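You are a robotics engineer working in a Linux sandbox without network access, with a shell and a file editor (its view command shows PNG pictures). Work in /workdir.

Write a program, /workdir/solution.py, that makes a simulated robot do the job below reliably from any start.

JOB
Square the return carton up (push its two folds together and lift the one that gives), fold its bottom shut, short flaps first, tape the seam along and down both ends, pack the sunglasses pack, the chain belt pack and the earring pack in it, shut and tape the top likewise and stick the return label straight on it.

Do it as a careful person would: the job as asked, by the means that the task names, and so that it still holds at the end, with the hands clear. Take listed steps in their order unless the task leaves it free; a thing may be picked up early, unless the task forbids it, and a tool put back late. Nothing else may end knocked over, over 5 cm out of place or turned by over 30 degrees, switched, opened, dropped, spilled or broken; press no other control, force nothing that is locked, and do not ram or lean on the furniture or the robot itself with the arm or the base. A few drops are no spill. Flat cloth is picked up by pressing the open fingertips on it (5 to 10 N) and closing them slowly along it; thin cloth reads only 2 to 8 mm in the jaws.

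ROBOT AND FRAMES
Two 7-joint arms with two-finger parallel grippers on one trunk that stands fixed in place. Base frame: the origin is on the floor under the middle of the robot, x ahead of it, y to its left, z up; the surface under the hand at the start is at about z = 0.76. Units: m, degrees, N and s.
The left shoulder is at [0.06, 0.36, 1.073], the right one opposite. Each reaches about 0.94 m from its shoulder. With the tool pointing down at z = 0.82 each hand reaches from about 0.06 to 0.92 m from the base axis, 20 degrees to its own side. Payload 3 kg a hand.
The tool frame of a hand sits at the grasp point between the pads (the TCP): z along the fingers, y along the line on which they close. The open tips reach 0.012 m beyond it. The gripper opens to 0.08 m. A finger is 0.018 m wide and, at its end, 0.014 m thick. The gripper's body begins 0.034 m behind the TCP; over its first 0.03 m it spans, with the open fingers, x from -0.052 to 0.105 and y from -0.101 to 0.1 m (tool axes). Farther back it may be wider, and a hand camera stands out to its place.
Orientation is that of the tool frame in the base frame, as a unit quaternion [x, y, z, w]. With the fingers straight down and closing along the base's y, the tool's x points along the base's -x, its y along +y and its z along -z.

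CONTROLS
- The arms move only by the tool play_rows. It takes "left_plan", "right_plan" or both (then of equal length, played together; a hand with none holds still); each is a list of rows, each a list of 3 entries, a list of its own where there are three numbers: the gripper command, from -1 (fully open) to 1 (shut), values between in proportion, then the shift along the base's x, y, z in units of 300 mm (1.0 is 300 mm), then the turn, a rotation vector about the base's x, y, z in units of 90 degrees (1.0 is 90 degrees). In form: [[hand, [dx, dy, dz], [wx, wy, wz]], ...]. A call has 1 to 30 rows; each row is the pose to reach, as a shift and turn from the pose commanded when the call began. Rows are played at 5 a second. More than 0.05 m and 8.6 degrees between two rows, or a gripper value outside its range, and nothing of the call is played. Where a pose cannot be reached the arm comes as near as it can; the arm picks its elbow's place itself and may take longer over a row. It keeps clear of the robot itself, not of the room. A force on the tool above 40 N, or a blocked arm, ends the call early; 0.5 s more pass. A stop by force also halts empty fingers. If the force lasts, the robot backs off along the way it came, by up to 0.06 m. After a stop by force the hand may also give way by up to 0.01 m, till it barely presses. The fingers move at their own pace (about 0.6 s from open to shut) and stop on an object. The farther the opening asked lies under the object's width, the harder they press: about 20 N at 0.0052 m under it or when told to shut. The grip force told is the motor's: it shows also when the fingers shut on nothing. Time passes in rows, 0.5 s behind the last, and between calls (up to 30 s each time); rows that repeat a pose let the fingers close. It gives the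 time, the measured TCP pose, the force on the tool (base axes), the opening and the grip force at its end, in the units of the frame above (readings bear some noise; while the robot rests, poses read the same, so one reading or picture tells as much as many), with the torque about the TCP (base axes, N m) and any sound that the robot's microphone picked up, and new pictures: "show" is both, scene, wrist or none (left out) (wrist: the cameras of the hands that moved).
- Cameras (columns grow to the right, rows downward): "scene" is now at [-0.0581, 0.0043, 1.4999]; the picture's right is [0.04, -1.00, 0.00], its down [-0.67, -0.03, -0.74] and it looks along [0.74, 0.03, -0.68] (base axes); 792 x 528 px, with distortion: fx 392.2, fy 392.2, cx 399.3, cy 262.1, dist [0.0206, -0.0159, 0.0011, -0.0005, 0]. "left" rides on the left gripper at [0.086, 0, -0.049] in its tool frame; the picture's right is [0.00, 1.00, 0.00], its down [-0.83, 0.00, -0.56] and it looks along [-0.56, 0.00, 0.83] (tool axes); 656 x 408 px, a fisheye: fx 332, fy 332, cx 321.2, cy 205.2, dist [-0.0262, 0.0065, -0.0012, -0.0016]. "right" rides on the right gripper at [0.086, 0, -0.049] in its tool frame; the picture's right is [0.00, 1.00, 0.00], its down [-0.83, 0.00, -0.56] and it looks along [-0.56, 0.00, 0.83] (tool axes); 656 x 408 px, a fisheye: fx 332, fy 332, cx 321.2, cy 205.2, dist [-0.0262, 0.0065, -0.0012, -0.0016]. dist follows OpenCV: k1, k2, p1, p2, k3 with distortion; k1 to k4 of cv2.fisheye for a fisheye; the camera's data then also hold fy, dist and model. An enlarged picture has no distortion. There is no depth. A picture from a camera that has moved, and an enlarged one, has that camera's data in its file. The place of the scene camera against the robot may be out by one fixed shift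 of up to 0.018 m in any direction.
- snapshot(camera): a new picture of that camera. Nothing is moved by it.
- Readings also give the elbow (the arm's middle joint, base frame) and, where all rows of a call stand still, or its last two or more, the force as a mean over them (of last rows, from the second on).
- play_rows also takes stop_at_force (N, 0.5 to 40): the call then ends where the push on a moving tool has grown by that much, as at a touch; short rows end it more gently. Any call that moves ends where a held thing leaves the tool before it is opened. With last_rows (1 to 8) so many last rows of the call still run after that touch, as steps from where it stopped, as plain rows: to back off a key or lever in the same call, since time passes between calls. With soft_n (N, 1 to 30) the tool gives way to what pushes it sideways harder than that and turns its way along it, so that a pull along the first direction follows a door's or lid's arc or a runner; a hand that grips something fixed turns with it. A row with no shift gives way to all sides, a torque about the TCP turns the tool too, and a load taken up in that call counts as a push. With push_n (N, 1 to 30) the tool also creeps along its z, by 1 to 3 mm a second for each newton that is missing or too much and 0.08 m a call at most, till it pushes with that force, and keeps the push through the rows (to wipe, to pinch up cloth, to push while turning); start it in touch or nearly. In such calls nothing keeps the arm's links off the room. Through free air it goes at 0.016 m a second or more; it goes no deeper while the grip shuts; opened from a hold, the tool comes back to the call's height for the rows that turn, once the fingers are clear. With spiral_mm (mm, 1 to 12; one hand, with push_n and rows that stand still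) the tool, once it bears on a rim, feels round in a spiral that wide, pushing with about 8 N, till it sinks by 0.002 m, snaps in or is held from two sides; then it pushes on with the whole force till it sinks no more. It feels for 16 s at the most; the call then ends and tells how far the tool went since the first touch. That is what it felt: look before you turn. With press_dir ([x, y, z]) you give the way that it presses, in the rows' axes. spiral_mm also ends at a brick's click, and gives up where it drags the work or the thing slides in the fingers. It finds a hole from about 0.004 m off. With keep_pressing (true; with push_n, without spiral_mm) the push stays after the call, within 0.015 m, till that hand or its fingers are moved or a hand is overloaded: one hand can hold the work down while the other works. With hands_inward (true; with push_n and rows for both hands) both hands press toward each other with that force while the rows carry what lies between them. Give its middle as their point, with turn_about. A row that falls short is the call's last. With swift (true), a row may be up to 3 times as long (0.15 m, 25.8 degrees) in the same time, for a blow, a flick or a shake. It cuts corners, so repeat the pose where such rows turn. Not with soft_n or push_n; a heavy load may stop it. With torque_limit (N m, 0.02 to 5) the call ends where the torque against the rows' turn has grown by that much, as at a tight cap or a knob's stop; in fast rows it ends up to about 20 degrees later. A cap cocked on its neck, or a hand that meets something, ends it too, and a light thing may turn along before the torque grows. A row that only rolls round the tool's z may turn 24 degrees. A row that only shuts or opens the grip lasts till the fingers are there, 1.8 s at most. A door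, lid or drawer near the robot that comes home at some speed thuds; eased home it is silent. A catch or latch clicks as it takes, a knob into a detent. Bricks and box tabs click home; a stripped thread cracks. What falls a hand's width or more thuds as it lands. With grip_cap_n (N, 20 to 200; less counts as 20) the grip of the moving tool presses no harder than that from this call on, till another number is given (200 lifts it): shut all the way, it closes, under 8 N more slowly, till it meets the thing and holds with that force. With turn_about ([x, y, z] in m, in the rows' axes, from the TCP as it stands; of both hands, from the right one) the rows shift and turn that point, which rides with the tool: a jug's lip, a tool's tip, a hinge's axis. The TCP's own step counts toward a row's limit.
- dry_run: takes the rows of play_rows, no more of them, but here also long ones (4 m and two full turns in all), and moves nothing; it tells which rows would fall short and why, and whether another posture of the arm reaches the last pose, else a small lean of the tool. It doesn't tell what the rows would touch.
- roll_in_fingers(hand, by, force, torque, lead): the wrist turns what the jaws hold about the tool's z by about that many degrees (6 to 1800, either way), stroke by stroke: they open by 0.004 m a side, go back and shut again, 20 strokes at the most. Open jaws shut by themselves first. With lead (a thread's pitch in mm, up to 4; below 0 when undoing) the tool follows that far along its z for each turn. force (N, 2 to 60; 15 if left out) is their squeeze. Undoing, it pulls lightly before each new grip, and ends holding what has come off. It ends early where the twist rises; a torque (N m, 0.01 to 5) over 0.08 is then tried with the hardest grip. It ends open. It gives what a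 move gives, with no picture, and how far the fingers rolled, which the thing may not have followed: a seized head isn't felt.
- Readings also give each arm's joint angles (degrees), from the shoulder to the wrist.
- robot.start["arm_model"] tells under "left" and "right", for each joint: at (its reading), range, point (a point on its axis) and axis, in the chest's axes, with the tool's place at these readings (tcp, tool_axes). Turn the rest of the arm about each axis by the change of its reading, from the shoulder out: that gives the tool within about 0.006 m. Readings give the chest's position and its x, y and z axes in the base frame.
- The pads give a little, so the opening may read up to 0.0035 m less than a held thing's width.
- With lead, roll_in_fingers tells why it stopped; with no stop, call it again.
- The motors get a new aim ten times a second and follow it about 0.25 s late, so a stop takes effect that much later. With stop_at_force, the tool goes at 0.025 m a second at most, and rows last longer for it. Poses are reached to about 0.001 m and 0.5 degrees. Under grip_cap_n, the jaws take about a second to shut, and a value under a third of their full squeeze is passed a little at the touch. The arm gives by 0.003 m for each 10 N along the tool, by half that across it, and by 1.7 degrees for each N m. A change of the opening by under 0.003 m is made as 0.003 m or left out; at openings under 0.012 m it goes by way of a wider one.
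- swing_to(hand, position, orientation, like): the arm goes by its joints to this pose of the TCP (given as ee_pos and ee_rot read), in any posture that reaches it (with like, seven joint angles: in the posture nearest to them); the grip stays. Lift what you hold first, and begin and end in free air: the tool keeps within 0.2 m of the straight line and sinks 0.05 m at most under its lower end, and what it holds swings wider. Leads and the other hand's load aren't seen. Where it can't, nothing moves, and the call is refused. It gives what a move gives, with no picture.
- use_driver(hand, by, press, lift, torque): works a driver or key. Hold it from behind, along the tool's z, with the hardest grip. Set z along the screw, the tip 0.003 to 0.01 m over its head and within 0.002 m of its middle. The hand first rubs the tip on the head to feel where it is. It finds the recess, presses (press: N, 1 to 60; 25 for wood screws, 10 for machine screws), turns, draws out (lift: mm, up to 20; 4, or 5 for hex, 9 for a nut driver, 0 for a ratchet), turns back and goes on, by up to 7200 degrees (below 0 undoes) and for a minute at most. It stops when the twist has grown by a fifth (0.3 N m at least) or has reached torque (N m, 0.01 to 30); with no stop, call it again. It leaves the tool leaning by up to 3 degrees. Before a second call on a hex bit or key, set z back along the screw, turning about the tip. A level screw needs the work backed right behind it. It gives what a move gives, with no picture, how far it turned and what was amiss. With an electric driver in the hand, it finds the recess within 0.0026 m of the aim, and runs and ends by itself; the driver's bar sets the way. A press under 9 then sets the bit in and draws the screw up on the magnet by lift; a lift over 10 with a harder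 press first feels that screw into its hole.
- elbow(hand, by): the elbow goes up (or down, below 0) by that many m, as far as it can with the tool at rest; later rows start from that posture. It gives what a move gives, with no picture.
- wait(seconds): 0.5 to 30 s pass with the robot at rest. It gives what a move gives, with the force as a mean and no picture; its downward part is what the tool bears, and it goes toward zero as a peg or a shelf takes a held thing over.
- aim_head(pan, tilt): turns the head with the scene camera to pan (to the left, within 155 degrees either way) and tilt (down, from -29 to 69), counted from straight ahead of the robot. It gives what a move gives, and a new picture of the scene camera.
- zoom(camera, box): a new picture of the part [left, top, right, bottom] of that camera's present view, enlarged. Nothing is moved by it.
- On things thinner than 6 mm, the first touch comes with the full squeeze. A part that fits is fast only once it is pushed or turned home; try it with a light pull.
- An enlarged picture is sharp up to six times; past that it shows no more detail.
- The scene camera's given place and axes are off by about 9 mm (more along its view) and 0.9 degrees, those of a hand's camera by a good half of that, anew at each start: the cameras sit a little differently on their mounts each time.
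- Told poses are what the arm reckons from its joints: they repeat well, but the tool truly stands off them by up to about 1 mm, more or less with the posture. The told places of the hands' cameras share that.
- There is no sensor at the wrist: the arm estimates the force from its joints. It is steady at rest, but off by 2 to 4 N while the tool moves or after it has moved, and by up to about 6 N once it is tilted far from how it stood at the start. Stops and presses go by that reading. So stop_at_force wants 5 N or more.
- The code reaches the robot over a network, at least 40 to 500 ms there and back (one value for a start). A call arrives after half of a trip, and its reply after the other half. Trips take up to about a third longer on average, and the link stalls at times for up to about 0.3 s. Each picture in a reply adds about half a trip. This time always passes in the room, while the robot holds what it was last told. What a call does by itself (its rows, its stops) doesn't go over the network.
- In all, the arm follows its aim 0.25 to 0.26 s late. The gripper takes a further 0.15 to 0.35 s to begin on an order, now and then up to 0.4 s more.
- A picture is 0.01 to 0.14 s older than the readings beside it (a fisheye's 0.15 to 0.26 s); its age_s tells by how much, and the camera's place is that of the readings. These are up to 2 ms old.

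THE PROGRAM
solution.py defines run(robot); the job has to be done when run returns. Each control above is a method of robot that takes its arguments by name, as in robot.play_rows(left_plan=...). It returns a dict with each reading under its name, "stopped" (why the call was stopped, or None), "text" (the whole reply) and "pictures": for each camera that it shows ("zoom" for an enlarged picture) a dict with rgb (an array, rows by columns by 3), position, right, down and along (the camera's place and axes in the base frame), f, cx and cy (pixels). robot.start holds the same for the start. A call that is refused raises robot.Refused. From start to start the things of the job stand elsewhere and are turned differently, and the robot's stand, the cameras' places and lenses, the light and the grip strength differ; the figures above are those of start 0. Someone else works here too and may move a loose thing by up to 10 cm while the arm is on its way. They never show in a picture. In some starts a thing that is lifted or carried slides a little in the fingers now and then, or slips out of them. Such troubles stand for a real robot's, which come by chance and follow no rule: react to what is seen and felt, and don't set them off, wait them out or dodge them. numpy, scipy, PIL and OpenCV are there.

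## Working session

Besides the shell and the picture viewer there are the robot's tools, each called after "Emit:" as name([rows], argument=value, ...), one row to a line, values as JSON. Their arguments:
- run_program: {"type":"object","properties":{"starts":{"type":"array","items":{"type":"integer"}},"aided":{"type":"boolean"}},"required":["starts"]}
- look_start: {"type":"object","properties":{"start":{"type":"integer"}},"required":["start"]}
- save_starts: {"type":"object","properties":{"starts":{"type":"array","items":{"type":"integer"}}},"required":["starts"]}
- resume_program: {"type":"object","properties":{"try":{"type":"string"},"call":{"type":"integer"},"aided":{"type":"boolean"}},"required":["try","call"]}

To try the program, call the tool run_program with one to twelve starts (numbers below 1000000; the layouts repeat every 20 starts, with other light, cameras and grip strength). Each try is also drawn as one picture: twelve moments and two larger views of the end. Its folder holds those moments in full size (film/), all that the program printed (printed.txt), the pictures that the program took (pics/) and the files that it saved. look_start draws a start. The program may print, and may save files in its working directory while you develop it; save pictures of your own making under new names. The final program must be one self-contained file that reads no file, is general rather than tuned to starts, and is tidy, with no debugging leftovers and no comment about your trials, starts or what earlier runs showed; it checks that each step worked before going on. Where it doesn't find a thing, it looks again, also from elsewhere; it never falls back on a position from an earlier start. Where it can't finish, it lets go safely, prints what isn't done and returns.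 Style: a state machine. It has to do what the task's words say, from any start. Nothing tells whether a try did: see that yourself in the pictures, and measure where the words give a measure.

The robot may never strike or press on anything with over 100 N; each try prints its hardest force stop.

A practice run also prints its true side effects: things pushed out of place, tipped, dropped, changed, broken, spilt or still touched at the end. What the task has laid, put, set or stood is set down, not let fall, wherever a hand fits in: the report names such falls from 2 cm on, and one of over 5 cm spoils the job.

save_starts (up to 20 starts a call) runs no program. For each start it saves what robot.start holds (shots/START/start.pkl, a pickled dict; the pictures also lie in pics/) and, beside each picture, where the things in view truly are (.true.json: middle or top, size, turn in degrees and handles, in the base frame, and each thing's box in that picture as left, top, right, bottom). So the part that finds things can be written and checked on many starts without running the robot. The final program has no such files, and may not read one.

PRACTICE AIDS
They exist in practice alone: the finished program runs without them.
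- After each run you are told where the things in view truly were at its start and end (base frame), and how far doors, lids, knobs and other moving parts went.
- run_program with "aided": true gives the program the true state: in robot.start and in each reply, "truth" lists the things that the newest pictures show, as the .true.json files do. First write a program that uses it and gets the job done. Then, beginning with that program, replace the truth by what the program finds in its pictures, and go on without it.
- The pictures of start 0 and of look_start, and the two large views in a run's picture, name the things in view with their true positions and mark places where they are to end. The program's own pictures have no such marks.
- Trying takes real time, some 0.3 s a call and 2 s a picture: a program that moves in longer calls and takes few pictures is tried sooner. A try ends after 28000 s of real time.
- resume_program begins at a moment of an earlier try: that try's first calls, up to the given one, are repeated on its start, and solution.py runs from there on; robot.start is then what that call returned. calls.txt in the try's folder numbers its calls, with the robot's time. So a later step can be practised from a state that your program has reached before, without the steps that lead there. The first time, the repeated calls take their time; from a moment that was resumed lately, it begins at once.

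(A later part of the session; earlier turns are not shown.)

```bash
cd /workdir; ls; wc -l src/*.py dev/*.py
```

```text
__pycache__
dev
pics
runs
shots
solution.py
src
start0
   127 src/a_geom.py
    90 src/b_chain.py
   202 src/c_arms.py
   162 src/d_ways.py
   344 src/h_job.py
   124 dev/base.py
    34 dev/cam.py
    62 dev/chain.py
    49 dev/dbg.py
    91 dev/devrun.py
    33 dev/e1.py
    25 dev/e10.py
    32 dev/e11.py
    45 dev/e12.py
    28 dev/e13.py
    19 dev/e14.py
    20 dev/e15.py
    47 dev/e2.py
    47 dev/e3.py
    47 dev/e4.py
    57 dev/e5.py
    19 dev/e6.py
    27 dev/e7.py
    30 dev/e8.py
    34 dev/e9.py
    20 dev/ex.py
    78 dev/fake.py
    52 dev/kin.py
    19 dev/lib0.py
    14 dev/mont.py
    26 dev/replay.py
    48 dev/study1.py
    21 dev/study10.py
    38 dev/study11.py
    19 dev/study12.py
    17 dev/study13.py
    20 dev/study14.py
    29 dev/study15.py
    25 dev/study16.py
    11 dev/study17.py
    17 dev/study18.py
    11 dev/study19.py
    14 dev/study2.py
    16 dev/study20.py
     9 dev/study21.py
    40 dev/study3.py
    50 dev/study4.py
    46 dev/study5.py
    11 dev/study6.py
     6 dev/study7.py
    11 dev/study8.py
    13 dev/study9.py
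     9 dev/sub.py
     6 dev/truth.py
    56 dev/truth_eyes.py
  2547 total
```

```bash
cd /workdir; cat src/a_geom.py src/b_chain.py src/c_arms.py
```

```text
import itertools
import math

import cv2
import numpy as np
from scipy.optimize import least_squares, minimize
from scipy.spatial.transform import Rotation as Rot

X, Y, Z = np.eye(3)
SIDES = ("left", "right")
TABLE = 0.76


def sin(degrees):
    return math.sin(math.radians(degrees))


def cos(degrees):
    return math.cos(math.radians(degrees))


def unit(v):
    return np.asarray(v, float) / np.linalg.norm(v)


def heading(degrees):
    return np.array([cos(degrees), sin(degrees), 0.0])


def azimuth(v):
    return math.degrees(math.atan2(v[1], v[0]))


def wrap(degrees, period=360.0):
    return (degrees + period / 2) % period - period / 2


def turn(axis, degrees):
    return Rot.from_rotvec(unit(axis) * math.radians(degrees)).as_matrix()


def axes(z, x):
    """The rotation whose z axis is z and whose x axis lies as near to x as it can."""
    z = unit(z)
    x = unit(np.asarray(x, float) - z * np.dot(x, z))
    return np.stack([x, np.cross(z, x), z], 1)


class Trouble(Exception):
    """A step did not work out."""


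class Pose:
    """A place and an orientation; for a hand also the opening of its jaws (None: as they are)."""

    def __init__(self, p, R=None, jaws=None):
        self.p = np.array(p, float)
        self.R = np.eye(3) if R is None else np.array(R, float)
        self.jaws = jaws

    def __mul__(self, other):
        if isinstance(other, Pose):
            return Pose(self.p + self.R @ other.p, self.R @ other.R, other.jaws)
        return self.p + np.asarray(other, float) @ self.R.T

    def inv(self):
        return Pose(-self.R.T @ self.p, self.R.T)

    def shifted(self, d):
        return Pose(self.p + np.asarray(d, float), self.R, self.jaws)

    def back(self, length):
        return self.shifted(-length * self.R[:, 2])

    def turned(self, axis, degrees, about=None):
        T = turn(axis, degrees)
        centre = self.p if about is None else np.asarray(about, float)
        return Pose(centre + T @ (self.p - centre), T @ self.R, self.jaws)

    def reversed(self):
        return self.turned(self.R[:, 2], 180)

    def opened(self, jaws):
        return Pose(self.p, self.R, jaws)

    def gap(self, other):
        return (float(np.linalg.norm(other.p - self.p)),
                math.degrees(Rot.from_matrix(other.R @ self.R.T).magnitude()))

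    def toward(self, other, s):
        w = Rot.from_matrix(other.R @ self.R.T).as_rotvec()
        jaws = other.jaws if None in (self.jaws, other.jaws) else self.jaws + s * (other.jaws - self.jaws)
        return Pose(self.p + s * (other.p - self.p), Rot.from_rotvec(s * w).as_matrix() @ self.R, jaws)

    @property
    def yaw(self):
        return azimuth(self.R[:, 0])


def placed(x, y, yaw, z=TABLE):
    return Pose([x, y, z], turn(Z, yaw))


def tip(point, z, x, jaws=None):
    """The tool pose that has the ends of the fingers at the point."""
    return Pose(point, axes(z, x), jaws).back(0.012)


def refine(poses, step, spin):
    """The same way, with poses put in between so that none is too far from the one before."""
    way = [poses[0]]
    for goal in poses[1:]:
        start = way[-1]
        length, angle = start.gap(goal)
        n = max(1, math.ceil(max(length / step, angle / spin) - 1e-6))
        way += [start.toward(goal, (k + 1) / n) for k in range(n)]
    return way


def distance(points, blocks):
    """From points to the nearest block. A block is a pose under its middle, and its half length, half width and height."""
    found = []
    for pose, size in blocks:
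        local = pose.inv() * points
        outside = np.concatenate([np.abs(local[..., :2]), local[..., 2:]], -1) - size
        found.append(np.linalg.norm(np.maximum(outside, 0), axis=-1) + np.minimum(outside.max(-1), 0))
    return np.min(found, 0)


class Chain:
    """Kinematics of one arm, for many postures at once."""

    HAND = np.array([[0, 0, -0.21], [0, 0, -0.14], [0, 0.07, -0.07], [0, -0.07, -0.07], [0, 0, -0.07], [0.096, 0, -0.069],
                     [0, 0.02, -0.01], [0, -0.02, -0.01]])
    RADII = np.array([70, 70, 65, 65, 65, 60, 55, 50, 55, 50, 48, 40, 40, 45, 25, 20, 20]) / 1000

    def __init__(self, model, chest):
        self.q0 = np.radians(model["at"])
        self.limits = np.radians(model["range"])
        self.points = np.array(model["point"]) + chest
        self.axes = np.array([unit(a) for a in model["axis"]])
        self.tcp = np.array(model["tcp"]) + chest
        self.tool = Rot.from_matrix(np.array(model["tool_axes"]).T).as_matrix()
        self.skews = [np.cross(np.eye(3), a) for a in self.axes]
        self.shoulder = self.points[0]

    def forward(self, q):
        R, t = np.tile(np.eye(3), (len(q), 1, 1)), np.zeros((len(q), 3))
        points, ways = [], []
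        for i, K in enumerate(self.skews):
            points.append(R @ self.points[i] + t)
            ways.append(R @ self.axes[i])
            d = (q[:, i] - self.q0[i])[:, None, None]
            R = R @ (np.eye(3) + np.sin(d) * K + (1 - np.cos(d)) * (K @ K))
            t = points[-1] - R @ self.points[i]
        return R @ self.tcp + t, R @ self.tool, np.stack(points, 1), np.stack(ways, 1)

    def pose(self, posture):
        p, R = self.forward(posture[None])[:2]
        return Pose(p[0], R[0])

    def solve(self, q, pose, rounds):
        """The postures nearest to q that reach the pose, and by how much each misses it."""
        middle, half = self.limits.mean(1), np.ptp(self.limits, axis=1) / 2
        for left in range(rounds, -1, -1):
            p, R, points, ways = self.forward(q)
            e = np.c_[pose.p - p, 0.3 * Rot.from_matrix(pose.R @ R.transpose(0, 2, 1)).as_rotvec()]
            if not left:
                return q, np.linalg.norm(e, axis=1)
            Jt = np.concatenate([np.cross(ways, p[:, None] - points), 0.3 * ways], 2)
            J = Jt.transpose(0, 2, 1)
            ease = -0.05 * ((q - middle) / half) ** 9 * (left > 2)
            e = e - (J @ ease[..., None])[..., 0]
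            dq = ease + (Jt @ np.linalg.solve(J @ Jt + 1e-4 * np.eye(6), e[..., None]))[..., 0]
            dq *= np.minimum(1, 0.35 / (np.abs(dq).max(1, keepdims=True) + 1e-9))
            q = np.clip(q + dq, *self.limits.T)

    def balls(self, q):
        """Centres of the balls that stand for the arm: base, shoulder, upper arm, elbow, forearm, wrist, hand."""
        p, R, at, ways = self.forward(q)
        forearm = ways[:, 4] * np.sign(self.axes[4] @ (self.points[4] - self.points[3]))
        arm = [at[:, 0] - 0.14 * Z, at[:, 0], (at[:, 0] + at[:, 2]) / 2, at[:, 2], at[:, 3],
               at[:, 4] - 0.28 * forearm, at[:, 4] - 0.15 * forearm, at[:, 4] + 0.05 * ways[:, 5], at[:, 4]]
        return np.concatenate([np.stack(arm, 1), p[:, None] + self.HAND @ R.transpose(0, 2, 1)], 1)

    def room(self, a, b, these=slice(None), those=slice(None)):
        d = np.linalg.norm(a[..., these, None, :] - b[..., None, those, :], axis=-1)
        return (d - self.RADII[these, None] - self.RADII[those]).min((-1, -2))

    def comfort(self, q):
        """How far postures are from joint limits, singularities, the arm itself and the table, in degrees."""
        balls, degrees = self.balls(q), np.degrees(q)
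        trunk = np.linalg.norm(balls[:, 4:, :2] - [-0.05, 0], axis=2) - self.RADII[4:] - 0.13
        return np.stack([np.degrees(np.minimum(q - self.limits[:, 0], self.limits[:, 1] - q)).min(1),
                         degrees[:, 5] - 8, degrees[:, 3] - 32,
                         500 * self.room(balls, balls, slice(7, None), slice(0, 3)),
                         1000 * (balls[:, 3:10, 2] - self.RADII[3:10] - TABLE - 0.05).min(1), 500 * trunk.min(1)], 1)

    def seeds(self, pose):
        aim = math.radians(azimuth(pose.back(0.2).p - self.shoulder))
        shoulders = [(0, 0.2, 0), (0, -0.5, 0)] + [(s * a, b, -s * a) for s in (1, -1)
                                                   for a, b in ((0.8, 0.5), (1.2, 1.0), (1.0, -0.7))]
        return np.array([[aim + a, b, c, 2.1, e, 1.2, g] for a, b, c in shoulders
                         for e in (-1.6, 0, 1.6) for g in (-2.8, -0.8, 1.2)])

    def follow(self, q, poses):
        """Leads postures along a way; gives those that get through, as (way, posture, joint), and their comfort."""
        track, worst = [], np.full((len(q), 6), 60.0)
        for k, pose in enumerate(refine(poses, 0.12, 25)):
            q, miss = self.solve(q, pose, 4 if k else 22)
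            good = miss < 0.004
            q, worst, track = q[good], worst[good], [t[good] for t in track]
            if not len(q):
                break
            track.append(q)
            worst = np.minimum(worst, self.comfort(q))
        return np.array(track), worst


class Arms:
    """Moves the hands: along given ways by rows, and from one way to the next by planned swings."""

    PARKED = np.radians([-10, -25, 0, 115, 0, 90, 0])

    def __init__(self, robot):
        self.robot, self.last = robot, robot.start
        chest = np.array(robot.start["chest position"])
        self.chains = {h: Chain(robot.start["arm_model"][h], chest) for h in SIDES}
        self.aim = {h: self.pose(h).opened(min(0.08, self.opening(h))) for h in SIDES}
        self.load = {h: [] for h in SIDES}
        self.blocks = {}
        self.heard = []

    def pose(self, h):
        return Pose(self.last[h + "_ee_pos"], Rot.from_quat(self.last[h + "_ee_rot"]).as_matrix())

    def joints(self, h):
        return np.radians(self.last[h + "_joint angles"])

    def force(self, h):
        return np.array(self.last[h + "_ft_force"], float)

    def opening(self, h):
        return self.last[h + "_opening"]

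    def call(self, control, **arguments):
        self.last = {**self.last, "stopped": None, **getattr(self.robot, control)(**arguments)}
        self.heard += [line[6:].strip() for line in self.last["text"].splitlines() if line.startswith("heard:")]
        return self.last

    def settle(self, *hands):
        for h in hands:
            self.aim[h] = self.pose(h).opened(self.aim[h].jaws)

    def move(self, left=None, right=None, step=0.045, spin=8.0, hold=0, feel=False, **options):
        """Leads one hand or both through poses. With feel, a stop is told (False) and is no trouble."""
        ways = {h: w if isinstance(w, list) else [w] for h, w in zip(SIDES, (left, right)) if w is not None}
        rows = {h: [self.aim[h]] for h in ways}
        for leg in range(max(map(len, ways.values()))):
            goals = {h: w[min(leg, len(w) - 1)] for h, w in ways.items()}
            count = max(len(refine([rows[h][-1], goals[h]], step, spin)) - 1 for h in ways)
            for h, goal in goals.items():
                start = rows[h][-1]
                goal = goal.opened(start.jaws) if goal.jaws is None else goal
                rows[h] += [start.toward(goal, (k + 1) / count) for k in range(count)]
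        rows = {h: r[1:] + r[-1:] * hold for h, r in rows.items()}
        total = len(next(iter(rows.values())))
        calls = math.ceil(total / 30)
        for c in range(calls):
            part = {h: r[c * total // calls:(c + 1) * total // calls] for h, r in rows.items()}
            self.call("play_rows", **{h + "_plan": [self.row(h, q) for q in r] for h, r in part.items()}, **options)
            self.aim.update({h: r[-1] for h, r in part.items()})
            short = [h for h in ways if np.any(np.array(self.aim[h].gap(self.pose(h))) > (0.018, 6))]
            if self.last["stopped"] or short:
                self.settle(*ways)
                if feel and self.last["stopped"]:
                    return False
                raise Trouble(self.last["stopped"] or f"the {short[0]} hand fell short")
        return True

    def row(self, h, q):
        w = Rot.from_matrix(q.R @ self.aim[h].R.T).as_rotvec() / (math.pi / 2)
        return [float(np.clip(1 - q.jaws / 0.04, -1, 1)), ((q.p - self.aim[h].p) / 0.3).tolist(), w.tolist()]

    def grip(self, hold=0, **jaws):
        self.move(**{h: self.aim[h].opened(j) for h, j in jaws.items()}, hold=hold)

    def postures(self, h, ways):
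        """The best few ways to do one of the given ways: (comfort, index of the way, postures along it)."""
        chain, found = self.chains[h], []
        for index, way in enumerate(ways):
            track, worst = chain.follow(np.r_[[self.joints(h)], chain.seeds(way[0])], way)
            if len(worst):
                ease = worst.min(1)
                rank = np.minimum(ease, 30) + 0.1 * ease - 1.5 * np.abs(track[0] - self.joints(h)).sum(1)
                found += [(rank[k], ease[k], index, track[:, k]) for k in np.argsort(-rank)[:8]]
        return sorted(found, key=lambda f: -f[0])[:12]

    def plan(self, **ways):
        """Postures for one hand or both, each given a list of ways to choose from; gives their comfort too."""
        chain, options = self.chains["left"], {}
        for h in SIDES:
            found = self.postures(h, ways[h]) if h in ways else [(99, 99, None, self.joints(h)[None])]
            options[h] = [(*f, self.chains[h].balls(f[3][np.linspace(0, len(f[3]) - 1, 8).round().astype(int)]))
                          for f in found]
        best = (-math.inf, -math.inf, None)
        for left, right in itertools.product(*options.values()):
            room = 500 * chain.room(left[4], right[4], slice(2, None), slice(2, None)).min() - 5
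            rank = min(left[0], right[0], room) + 0.05 * (left[0] + right[0])
            if rank > best[0]:
                choice = {h: (f[2], f[3][0]) for h, f in zip(SIDES, (left, right)) if h in ways}
                best = (rank, min(left[1], right[1], room), choice)
        return best[1:]

    def bring(self, **ways):
        """Takes the hands to where their ways begin, and tells for each which of its ways it is to go."""
        _, choice = self.plan(**ways)
        if choice is None:
            raise Trouble("a pose is out of reach")
        chosen = {h: ways[h][index] for h, (index, _) in choice.items()}
        jaws = {h: w[0].jaws for h, w in chosen.items() if w[0].jaws not in (None, self.aim[h].jaws)}
        self.go(**{h: posture for h, (_, posture) in choice.items()})
        self.move(**{h: w[0] for h, w in chosen.items()}, hold=2 if jaws else 0)
        return chosen

    def park(self, *hands):
        self.go(**{h: self.PARKED for h in hands})

    def go(self, **postures):
        """Swings the arms to these postures, first the one whose way is free."""
        while postures:
            routes = {h: self.route(h, q) for h, q in postures.items()}
            free = {h: routes[h][0] + min(0, self.apart(h, q[None])[0] - 0.05) for h, q in postures.items()}
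            h = max(free, key=free.get)
            other = SIDES[h == "left"]
            if free[h] < -0.015 and other in postures and np.abs(self.joints(other) - self.PARKED).max() > 0.1:
                h, routes[other] = other, self.route(other, self.PARKED)
            else:
                del postures[h]
            for q in routes[h][1]:
                self.swing(h, q)

    def apart(self, h, q):
        """The room between one arm in these postures and the other as it stands."""
        chain, other = self.chains[h], SIDES[h == "left"]
        return chain.room(chain.balls(q), self.chains[other].balls(self.joints(other)[None]), slice(2, None))

    def clearance(self, h, q):
        chain = self.chains[h]
        balls, radii = chain.balls(q), chain.RADII
        room = np.minimum(self.apart(h, q) - 0.04, chain.comfort(q)[:, [3, 5]].min(1) / 500 + 0.03)
        p, R = chain.forward(q)[:2]
        for point, radius in self.load[h]:
            balls, radii = np.concatenate([balls, (p + R @ point)[:, None]], 1), np.r_[radii, radius]
        return np.minimum(room, (distance(balls[:, 3:], self.blocks.values()) - radii[3:]).min(1))

    def route(self, h, posture):
        """Postures to swing through so that nothing is touched, and by how much that is missed (0: not at all)."""
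        chain, start = self.chains[h], self.joints(h)

        def raised(q, lift):
            pose = chain.pose(q)
            inward = unit((chain.shoulder - pose.p) * (X + Y)) * lift * 0.4
            outward = np.linalg.norm((chain.shoulder - pose.p)[:2]) < 0.5
            return [chain.solve(q[None], pose.shifted(Z * lift + (0 if outward else inward)), 10)[0][0]] if lift else []

        def miss(stops):
            q = np.concatenate([np.linspace(a, b, 12) for a, b in zip([start, *stops], [*stops, posture])])
            room, places = self.clearance(h, q), chain.forward(q)[0]
            ends = [room[k] + 0.15 * np.linalg.norm(places - places[k], axis=1) for k in (0, -1)]
            lack = np.minimum(0.0, room - np.minimum(0.04, np.minimum(*ends)) + 0.008)
            return lack.min() + lack.mean()

        def bridged(lift):
            a, b = (raised(q, lift)[0] for q in (start, posture))
            ends = chain.pose(a).p, chain.pose(b).p
            between = [chain.solve(q[None], Pose(p, chain.pose(q).R), 8)[0][0]
                       for q, p in zip(np.linspace(a, b, 4)[1:3], np.linspace(*ends, 4)[1:3])]
            return [a, *between, b]

        lifts = (0, 0), (0, 0.1), (0.1, 0), (0.1, 0.1), (0.2, 0.2), (0.3, 0.3)
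        stops = max([*([*raised(start, first), *raised(posture, last)] for first, last in lifts), bridged(0.1), bridged(0.2)],
                    key=lambda s: miss(s) - 0.001 * len(s))
        best, chance = miss(stops), np.random.default_rng(0)
        if best < -0.004:
            stops = np.array(max(bridged(0.1), bridged(0.2), key=miss))
            best = miss(stops)
            for size in np.tile([0.08, 0.2, 0.4], 150):
                step = chance.normal(0, size, (4, 7)) * (chance.random((4, 1)) < 0.5) * (chance.random(7) < 0.5)
                trial = np.clip(stops + step, *(chain.limits + [0.1, -0.1]).T)
                if miss(trial) > best + 0.0005:
                    best, stops = miss(trial), trial
                if best > -0.002:
                    break
        return best, [*stops, posture]

    def swing(self, h, posture, splits=2):
        chain, start = self.chains[h], self.joints(h)
        p, R = chain.forward(np.linspace(start, posture, 9))[:2]
        if np.abs(posture - start).max() < 0.02:
            return
        bent = np.linalg.norm(p - np.linspace(p[0], p[-1], 9), axis=1).max() > 0.17
        if not splits or not (bent or p[:, 2].min() < min(p[0, 2], p[-1, 2]) - 0.04):
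            try:
                self.call("swing_to", hand=h, position=p[-1].tolist(), like=np.degrees(posture).tolist(),
                          orientation=Rot.from_matrix(R[-1]).as_quat().tolist())
            except self.robot.Refused:
                if not splits:
                    if self.apart(h, np.linspace(start, posture, 9)).min() < 0.02:
                        raise Trouble("the arms are in each other's way") from None
                    self.move(**{h: [Pose(*pose) for pose in zip(p[2::2], R[2::2])]}, step=0.03)
                    return
            else:
                self.settle(h)
                if self.last["stopped"]:
                    raise Trouble(self.last["stopped"])
                return
        self.swing(h, (start + posture) / 2, splits - 1)
        self.swing(h, posture, splits - 1)
```

```bash
cd /workdir; cat src/d_ways.py
```

```text
# The carton's frame: origin on the table under its middle, x along the seam to the left, y toward the robot.
LENGTH, WIDTH, CARD, FLAP = 0.22, 0.16, 0.0035, 0.0815
RIM = {"bottom": 0.182, "top": 0.103}
FINGER, PAD = 0.00875, 0.014
HAND_HULL = np.array([[x, y, -0.034] for x in (-0.02, 0.02) for y in np.linspace(-0.103, 0.103, 9)]
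                     + [[x, y, 0.012] for x in (-FINGER, FINGER) for y in (-0.055, 0.055)] + [[0.1, 0, -0.05], [-0.052, 0, -0.05]])
FLAT_HULL = np.array([[x, y, 0.005] for x in np.linspace(-0.19, 0.19, 9) for y in np.linspace(-0.131, 0.131, 7)])
PACKS = {"sunglasses": (0.15, 0.055, 0.04), "chain belt": (0.095, 0.056, 0.036), "earring": (0.075, 0.052, 0.028)}
LABEL, FEEDER = (0.114, 0.076), 0.075

# The tape gun's frame: x from the handle to the roller, z up as it lies.
GUN_HEIGHT, ROLLER, ROLLER_RADIUS = 0.029, np.array([0.14, -0.051, 0]), 0.0125
GUN_GRIP = Pose([-0.047, -0.0175, -0.002], axes([sin(28), 0, -cos(28)], X))
GUN_BLOCKS = (((0.031, 0.008), (0.053, 0.053, 0.058)), ((-0.09, -0.0175), (0.065, 0.012, 0.046)),
              ((0.11, -0.035), (0.04, 0.03, 0.058)))
GUN_BALLS = (([0.031, 0.008, 0], 0.06), (ROLLER, 0.035), ([-0.135, -0.0175, 0], 0.025))


class Flap:
    """One of the four upper flaps. Its angle counts from upright, and grows as it is folded in."""

    def __init__(self, out, rim):
        self.out, self.along = np.asarray(out, float), np.cross(Z, out)
        self.long = abs(out[1]) > 0.5
        self.span = LENGTH if self.long else WIDTH
        self.hinge = self.out * ((WIDTH if self.long else LENGTH) + CARD) / 2 + Z * (rim - CARD * (not self.long))

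    def radial(self, angle):
        return Z * cos(angle) - self.out * sin(angle)

    def normal(self, angle):
        return self.out * cos(angle) + Z * sin(angle)

    def at(self, angle, radius, depth=CARD / 2):
        return self.hinge + radius * self.radial(angle) + depth * self.normal(angle)


def touch(point, normal, z, x, jaws):
    """The hand with the foremost edge or corner of its finger ends on a point of a face."""
    R = axes(z, x)
    lead = np.sign(np.round(-np.asarray(normal) @ R, 3))
    return tip(point - R @ (lead * [FINGER, jaws / 2 + PAD, 0]), z, x, jaws)


def leaning(out, lean):
    return -out * sin(lean) - Z * cos(lean)


def both_rolls(way):
    return [way, [pose.reversed() for pose in way]]


def diamond(opening):
    """The length of the diagonal between the folds, and its angles with the short and the long wall."""
    length = math.sqrt(LENGTH ** 2 + WIDTH ** 2 + 2 * LENGTH * WIDTH * cos(opening))
    long = math.degrees(math.asin(WIDTH * sin(opening) / length))
    return length, opening - long, long


def on_fold(side, opening, tilt, jaws, squeeze):
    """A hand on its fold of the opening carton. Frame: x from the left fold to the right one, z to the upper walls."""
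    length, *angles = diamond(opening)
    upper, lower = angles if side == "left" else angles[::-1]
    z, y = np.array([sin(tilt), -cos(tilt)]), np.array([cos(tilt), sin(tilt)])
    up, down = np.array([-sin(upper), cos(upper)]), np.array([-sin(lower), -cos(lower)])
    if tilt >= 90 - lower:
        outer = np.linalg.solve([down, up], [CARD, CARD - jaws * (up @ y)])
    else:
        past = CARD * down + 0.002 * z
        outer = np.linalg.solve([y, up], [CARD * (down @ y), CARD - jaws * (up @ y)])
        outer = past if tilt < 45 or (outer - past) @ z < 0 else outer
    a, b = outer + y * jaws / 2
    s = 1 if side == "left" else -1
    return tip([s * (a + squeeze - length / 2), 0, b], [s * z[0], 0, z[1]], -Y, jaws)


def pitched(pose, degrees):
    """The hand tilted about its closing line, on the corner of its fingers that then leads."""
    corner = math.copysign(FINGER, degrees)
    return pose.turned(pose.R[:, 1], -degrees, pose * [corner, 0, 0.012]).shifted(-pose.R[:, 0] * corner * bool(degrees))


def squaring_way(side, flat, stand, pitch=0):
    """From the folds of the flat carton up into the air, and round so that its bottom flaps point up."""
    s = 1 if side == "left" else -1
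    tilt, height = (12, 0.0035) if side == "left" else (16, 0.009)
    across = s * X * cos(tilt) + Z * sin(tilt)
    beside = flat * tip(Z * height - s * X * 0.202 + 0.04 * across, leaning(-s * X, tilt), -Y, 0.08)
    pushed = beside.shifted(s * flat.R[:, 0] * 0.018)
    way = [beside.shifted(Z * 0.09), beside.shifted(Z * 0.02), beside, pushed, pushed.shifted(Z * 0.025 * (s < 0))]
    for opening, tilts, jaws, height, nose, roll, squeeze, share in (
            (20, (20, 22), 0.08, 0.04, 5, 0, 0.003, 0), (30, (28, 26), 0.06, 0.06, 3, 0, 0.002, 0),
            (45, (38, 32), 0.04, 0.1, 0, 0, 0.002, 0.1), (60, (50, 42), 0.025, 0.14, 0, 0, 0.001, 0.4),
            (62, (70, 60), 0.025, 0.18, 0, 0, 0.001, 0.8), (66, (90, 90), 0.025, 0.23, 0, 0, 0.001, 1),
            (68, (90, 90), 0.025, 0.23, 0, 45, 0.001, 1), (70, (90, 90), 0.025, 0.22, 0, 90, 0.001, 1)):
        frame = flat.toward(stand, share) * Pose(Z * height, turn(Y, -nose) @ turn(X, -roll))
        way.append(frame * on_fold(side, opening, tilts[s < 0], jaws, squeeze))
    return [pitched(pose, pitch) for pose in way[:-3]] + way[-3:]


def standing_fold(side, stand, opening, height):
    return stand * Pose(Z * height, turn(X, -90)) * on_fold(side, opening, 90, 0.025, 0.001)


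def prefold_way(flap, start, camera):
    """Shut fingers bend a short flap far in, so that it stays low, and leave."""
    def on(angle):
        tilt = max(42, 8 - angle)
        radius = 0.044 + PAD * (1 if angle + tilt < 90 else -1)
        return touch(flap.at(angle, radius) + 0.025 * camera, flap.normal(angle), leaning(flap.out, tilt), camera, 0)

    near = on(start).shifted(flap.out * 0.035)
    out = on(65).shifted(Z * 0.02)
    return [near.shifted(flap.out * 0.03 + Z * 0.05), near, *map(on, np.linspace(start, 127, 14)), on(110), on(90),
            on(75), out, out.back(0.09)]


def spread_way(flap, most, lean, camera):
    """Open fingers reach in behind an upright flap and bend it outward."""
    def on(angle):
        return touch(flap.at(angle, 0.06, -CARD / 2), -flap.normal(angle), leaning(flap.out, lean), camera * flap.out, 0.06)

    inside = on(0).shifted(-flap.out * (0.012 + 0.022 * sin(lean)))
    arc = [on(a) for a in np.linspace(-max(lean, 10), -most, 7)]
    return [inside.shifted(Z * 0.07 + flap.out * 0.05), inside.shifted(Z * 0.05), inside, *arc, *arc[-2:1:-1], arc[2].shifted(Z * 0.09)]


def holder(rim, side, angle, lift=0.0):
    """Open fingers on the ends of both short flaps, close by one long flap."""
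    point = Flap(X, rim).at(angle, FLAP - 0.002)
    return tip(side * 0.05 + Z * (point[2] + lift), -Z, side, min(0.08, 2 * point[0] + 0.007))


def pinch(flap, end, angle, jaws, inset=0.018):
    """The hand at one end of a long flap, with the flap between its pads."""
    radial = flap.radial(angle)
    return Pose(flap.at(angle, 0.069, 0) + end * (LENGTH / 2 - inset),
                axes(-end * cos(10) - radial * sin(10), radial), jaws)


def straddle(rim, angle, lift=0.0, lean=52):
    """The left fingers on both long flaps, near the left end."""
    point = Flap(Y, rim).at(angle, 0.068)
    return touch(X * 0.07 + Z * (point[2] + lift), Z, leaning(X, lean), -X, min(0.08, 2 * point[1]))


def end_grip(out, roll, pitch, height, gap, jaws):
    """The finger ends on an end wall, rolled about a level axle at this height. They grip up to a pitch of 15 degrees."""
    point = out * (LENGTH / 2 + CARD + gap) + Z * math.copysign(FINGER, pitch)
    return Pose(Z * height, turn(X, roll)) * touch(point, out, leaning(out, 90 - pitch), -Z, jaws)


def taping(top, x, up, lean):
    """The tape gun with its roller's axle at x, up over the carton's top, and its handle leaning to the left."""
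    return Pose(X * x + Z * (top + up), axes(Y, leaning(X, lean))) * Pose(-ROLLER)


def pack_grip(size, roll):
    """The hand on a pack (frame: under its middle, x along it), leaning so that its camera is high."""
    return Pose(Z * (size[2] - 0.003), axes(leaning(-roll * X, 15), roll * X), 0.08)
```

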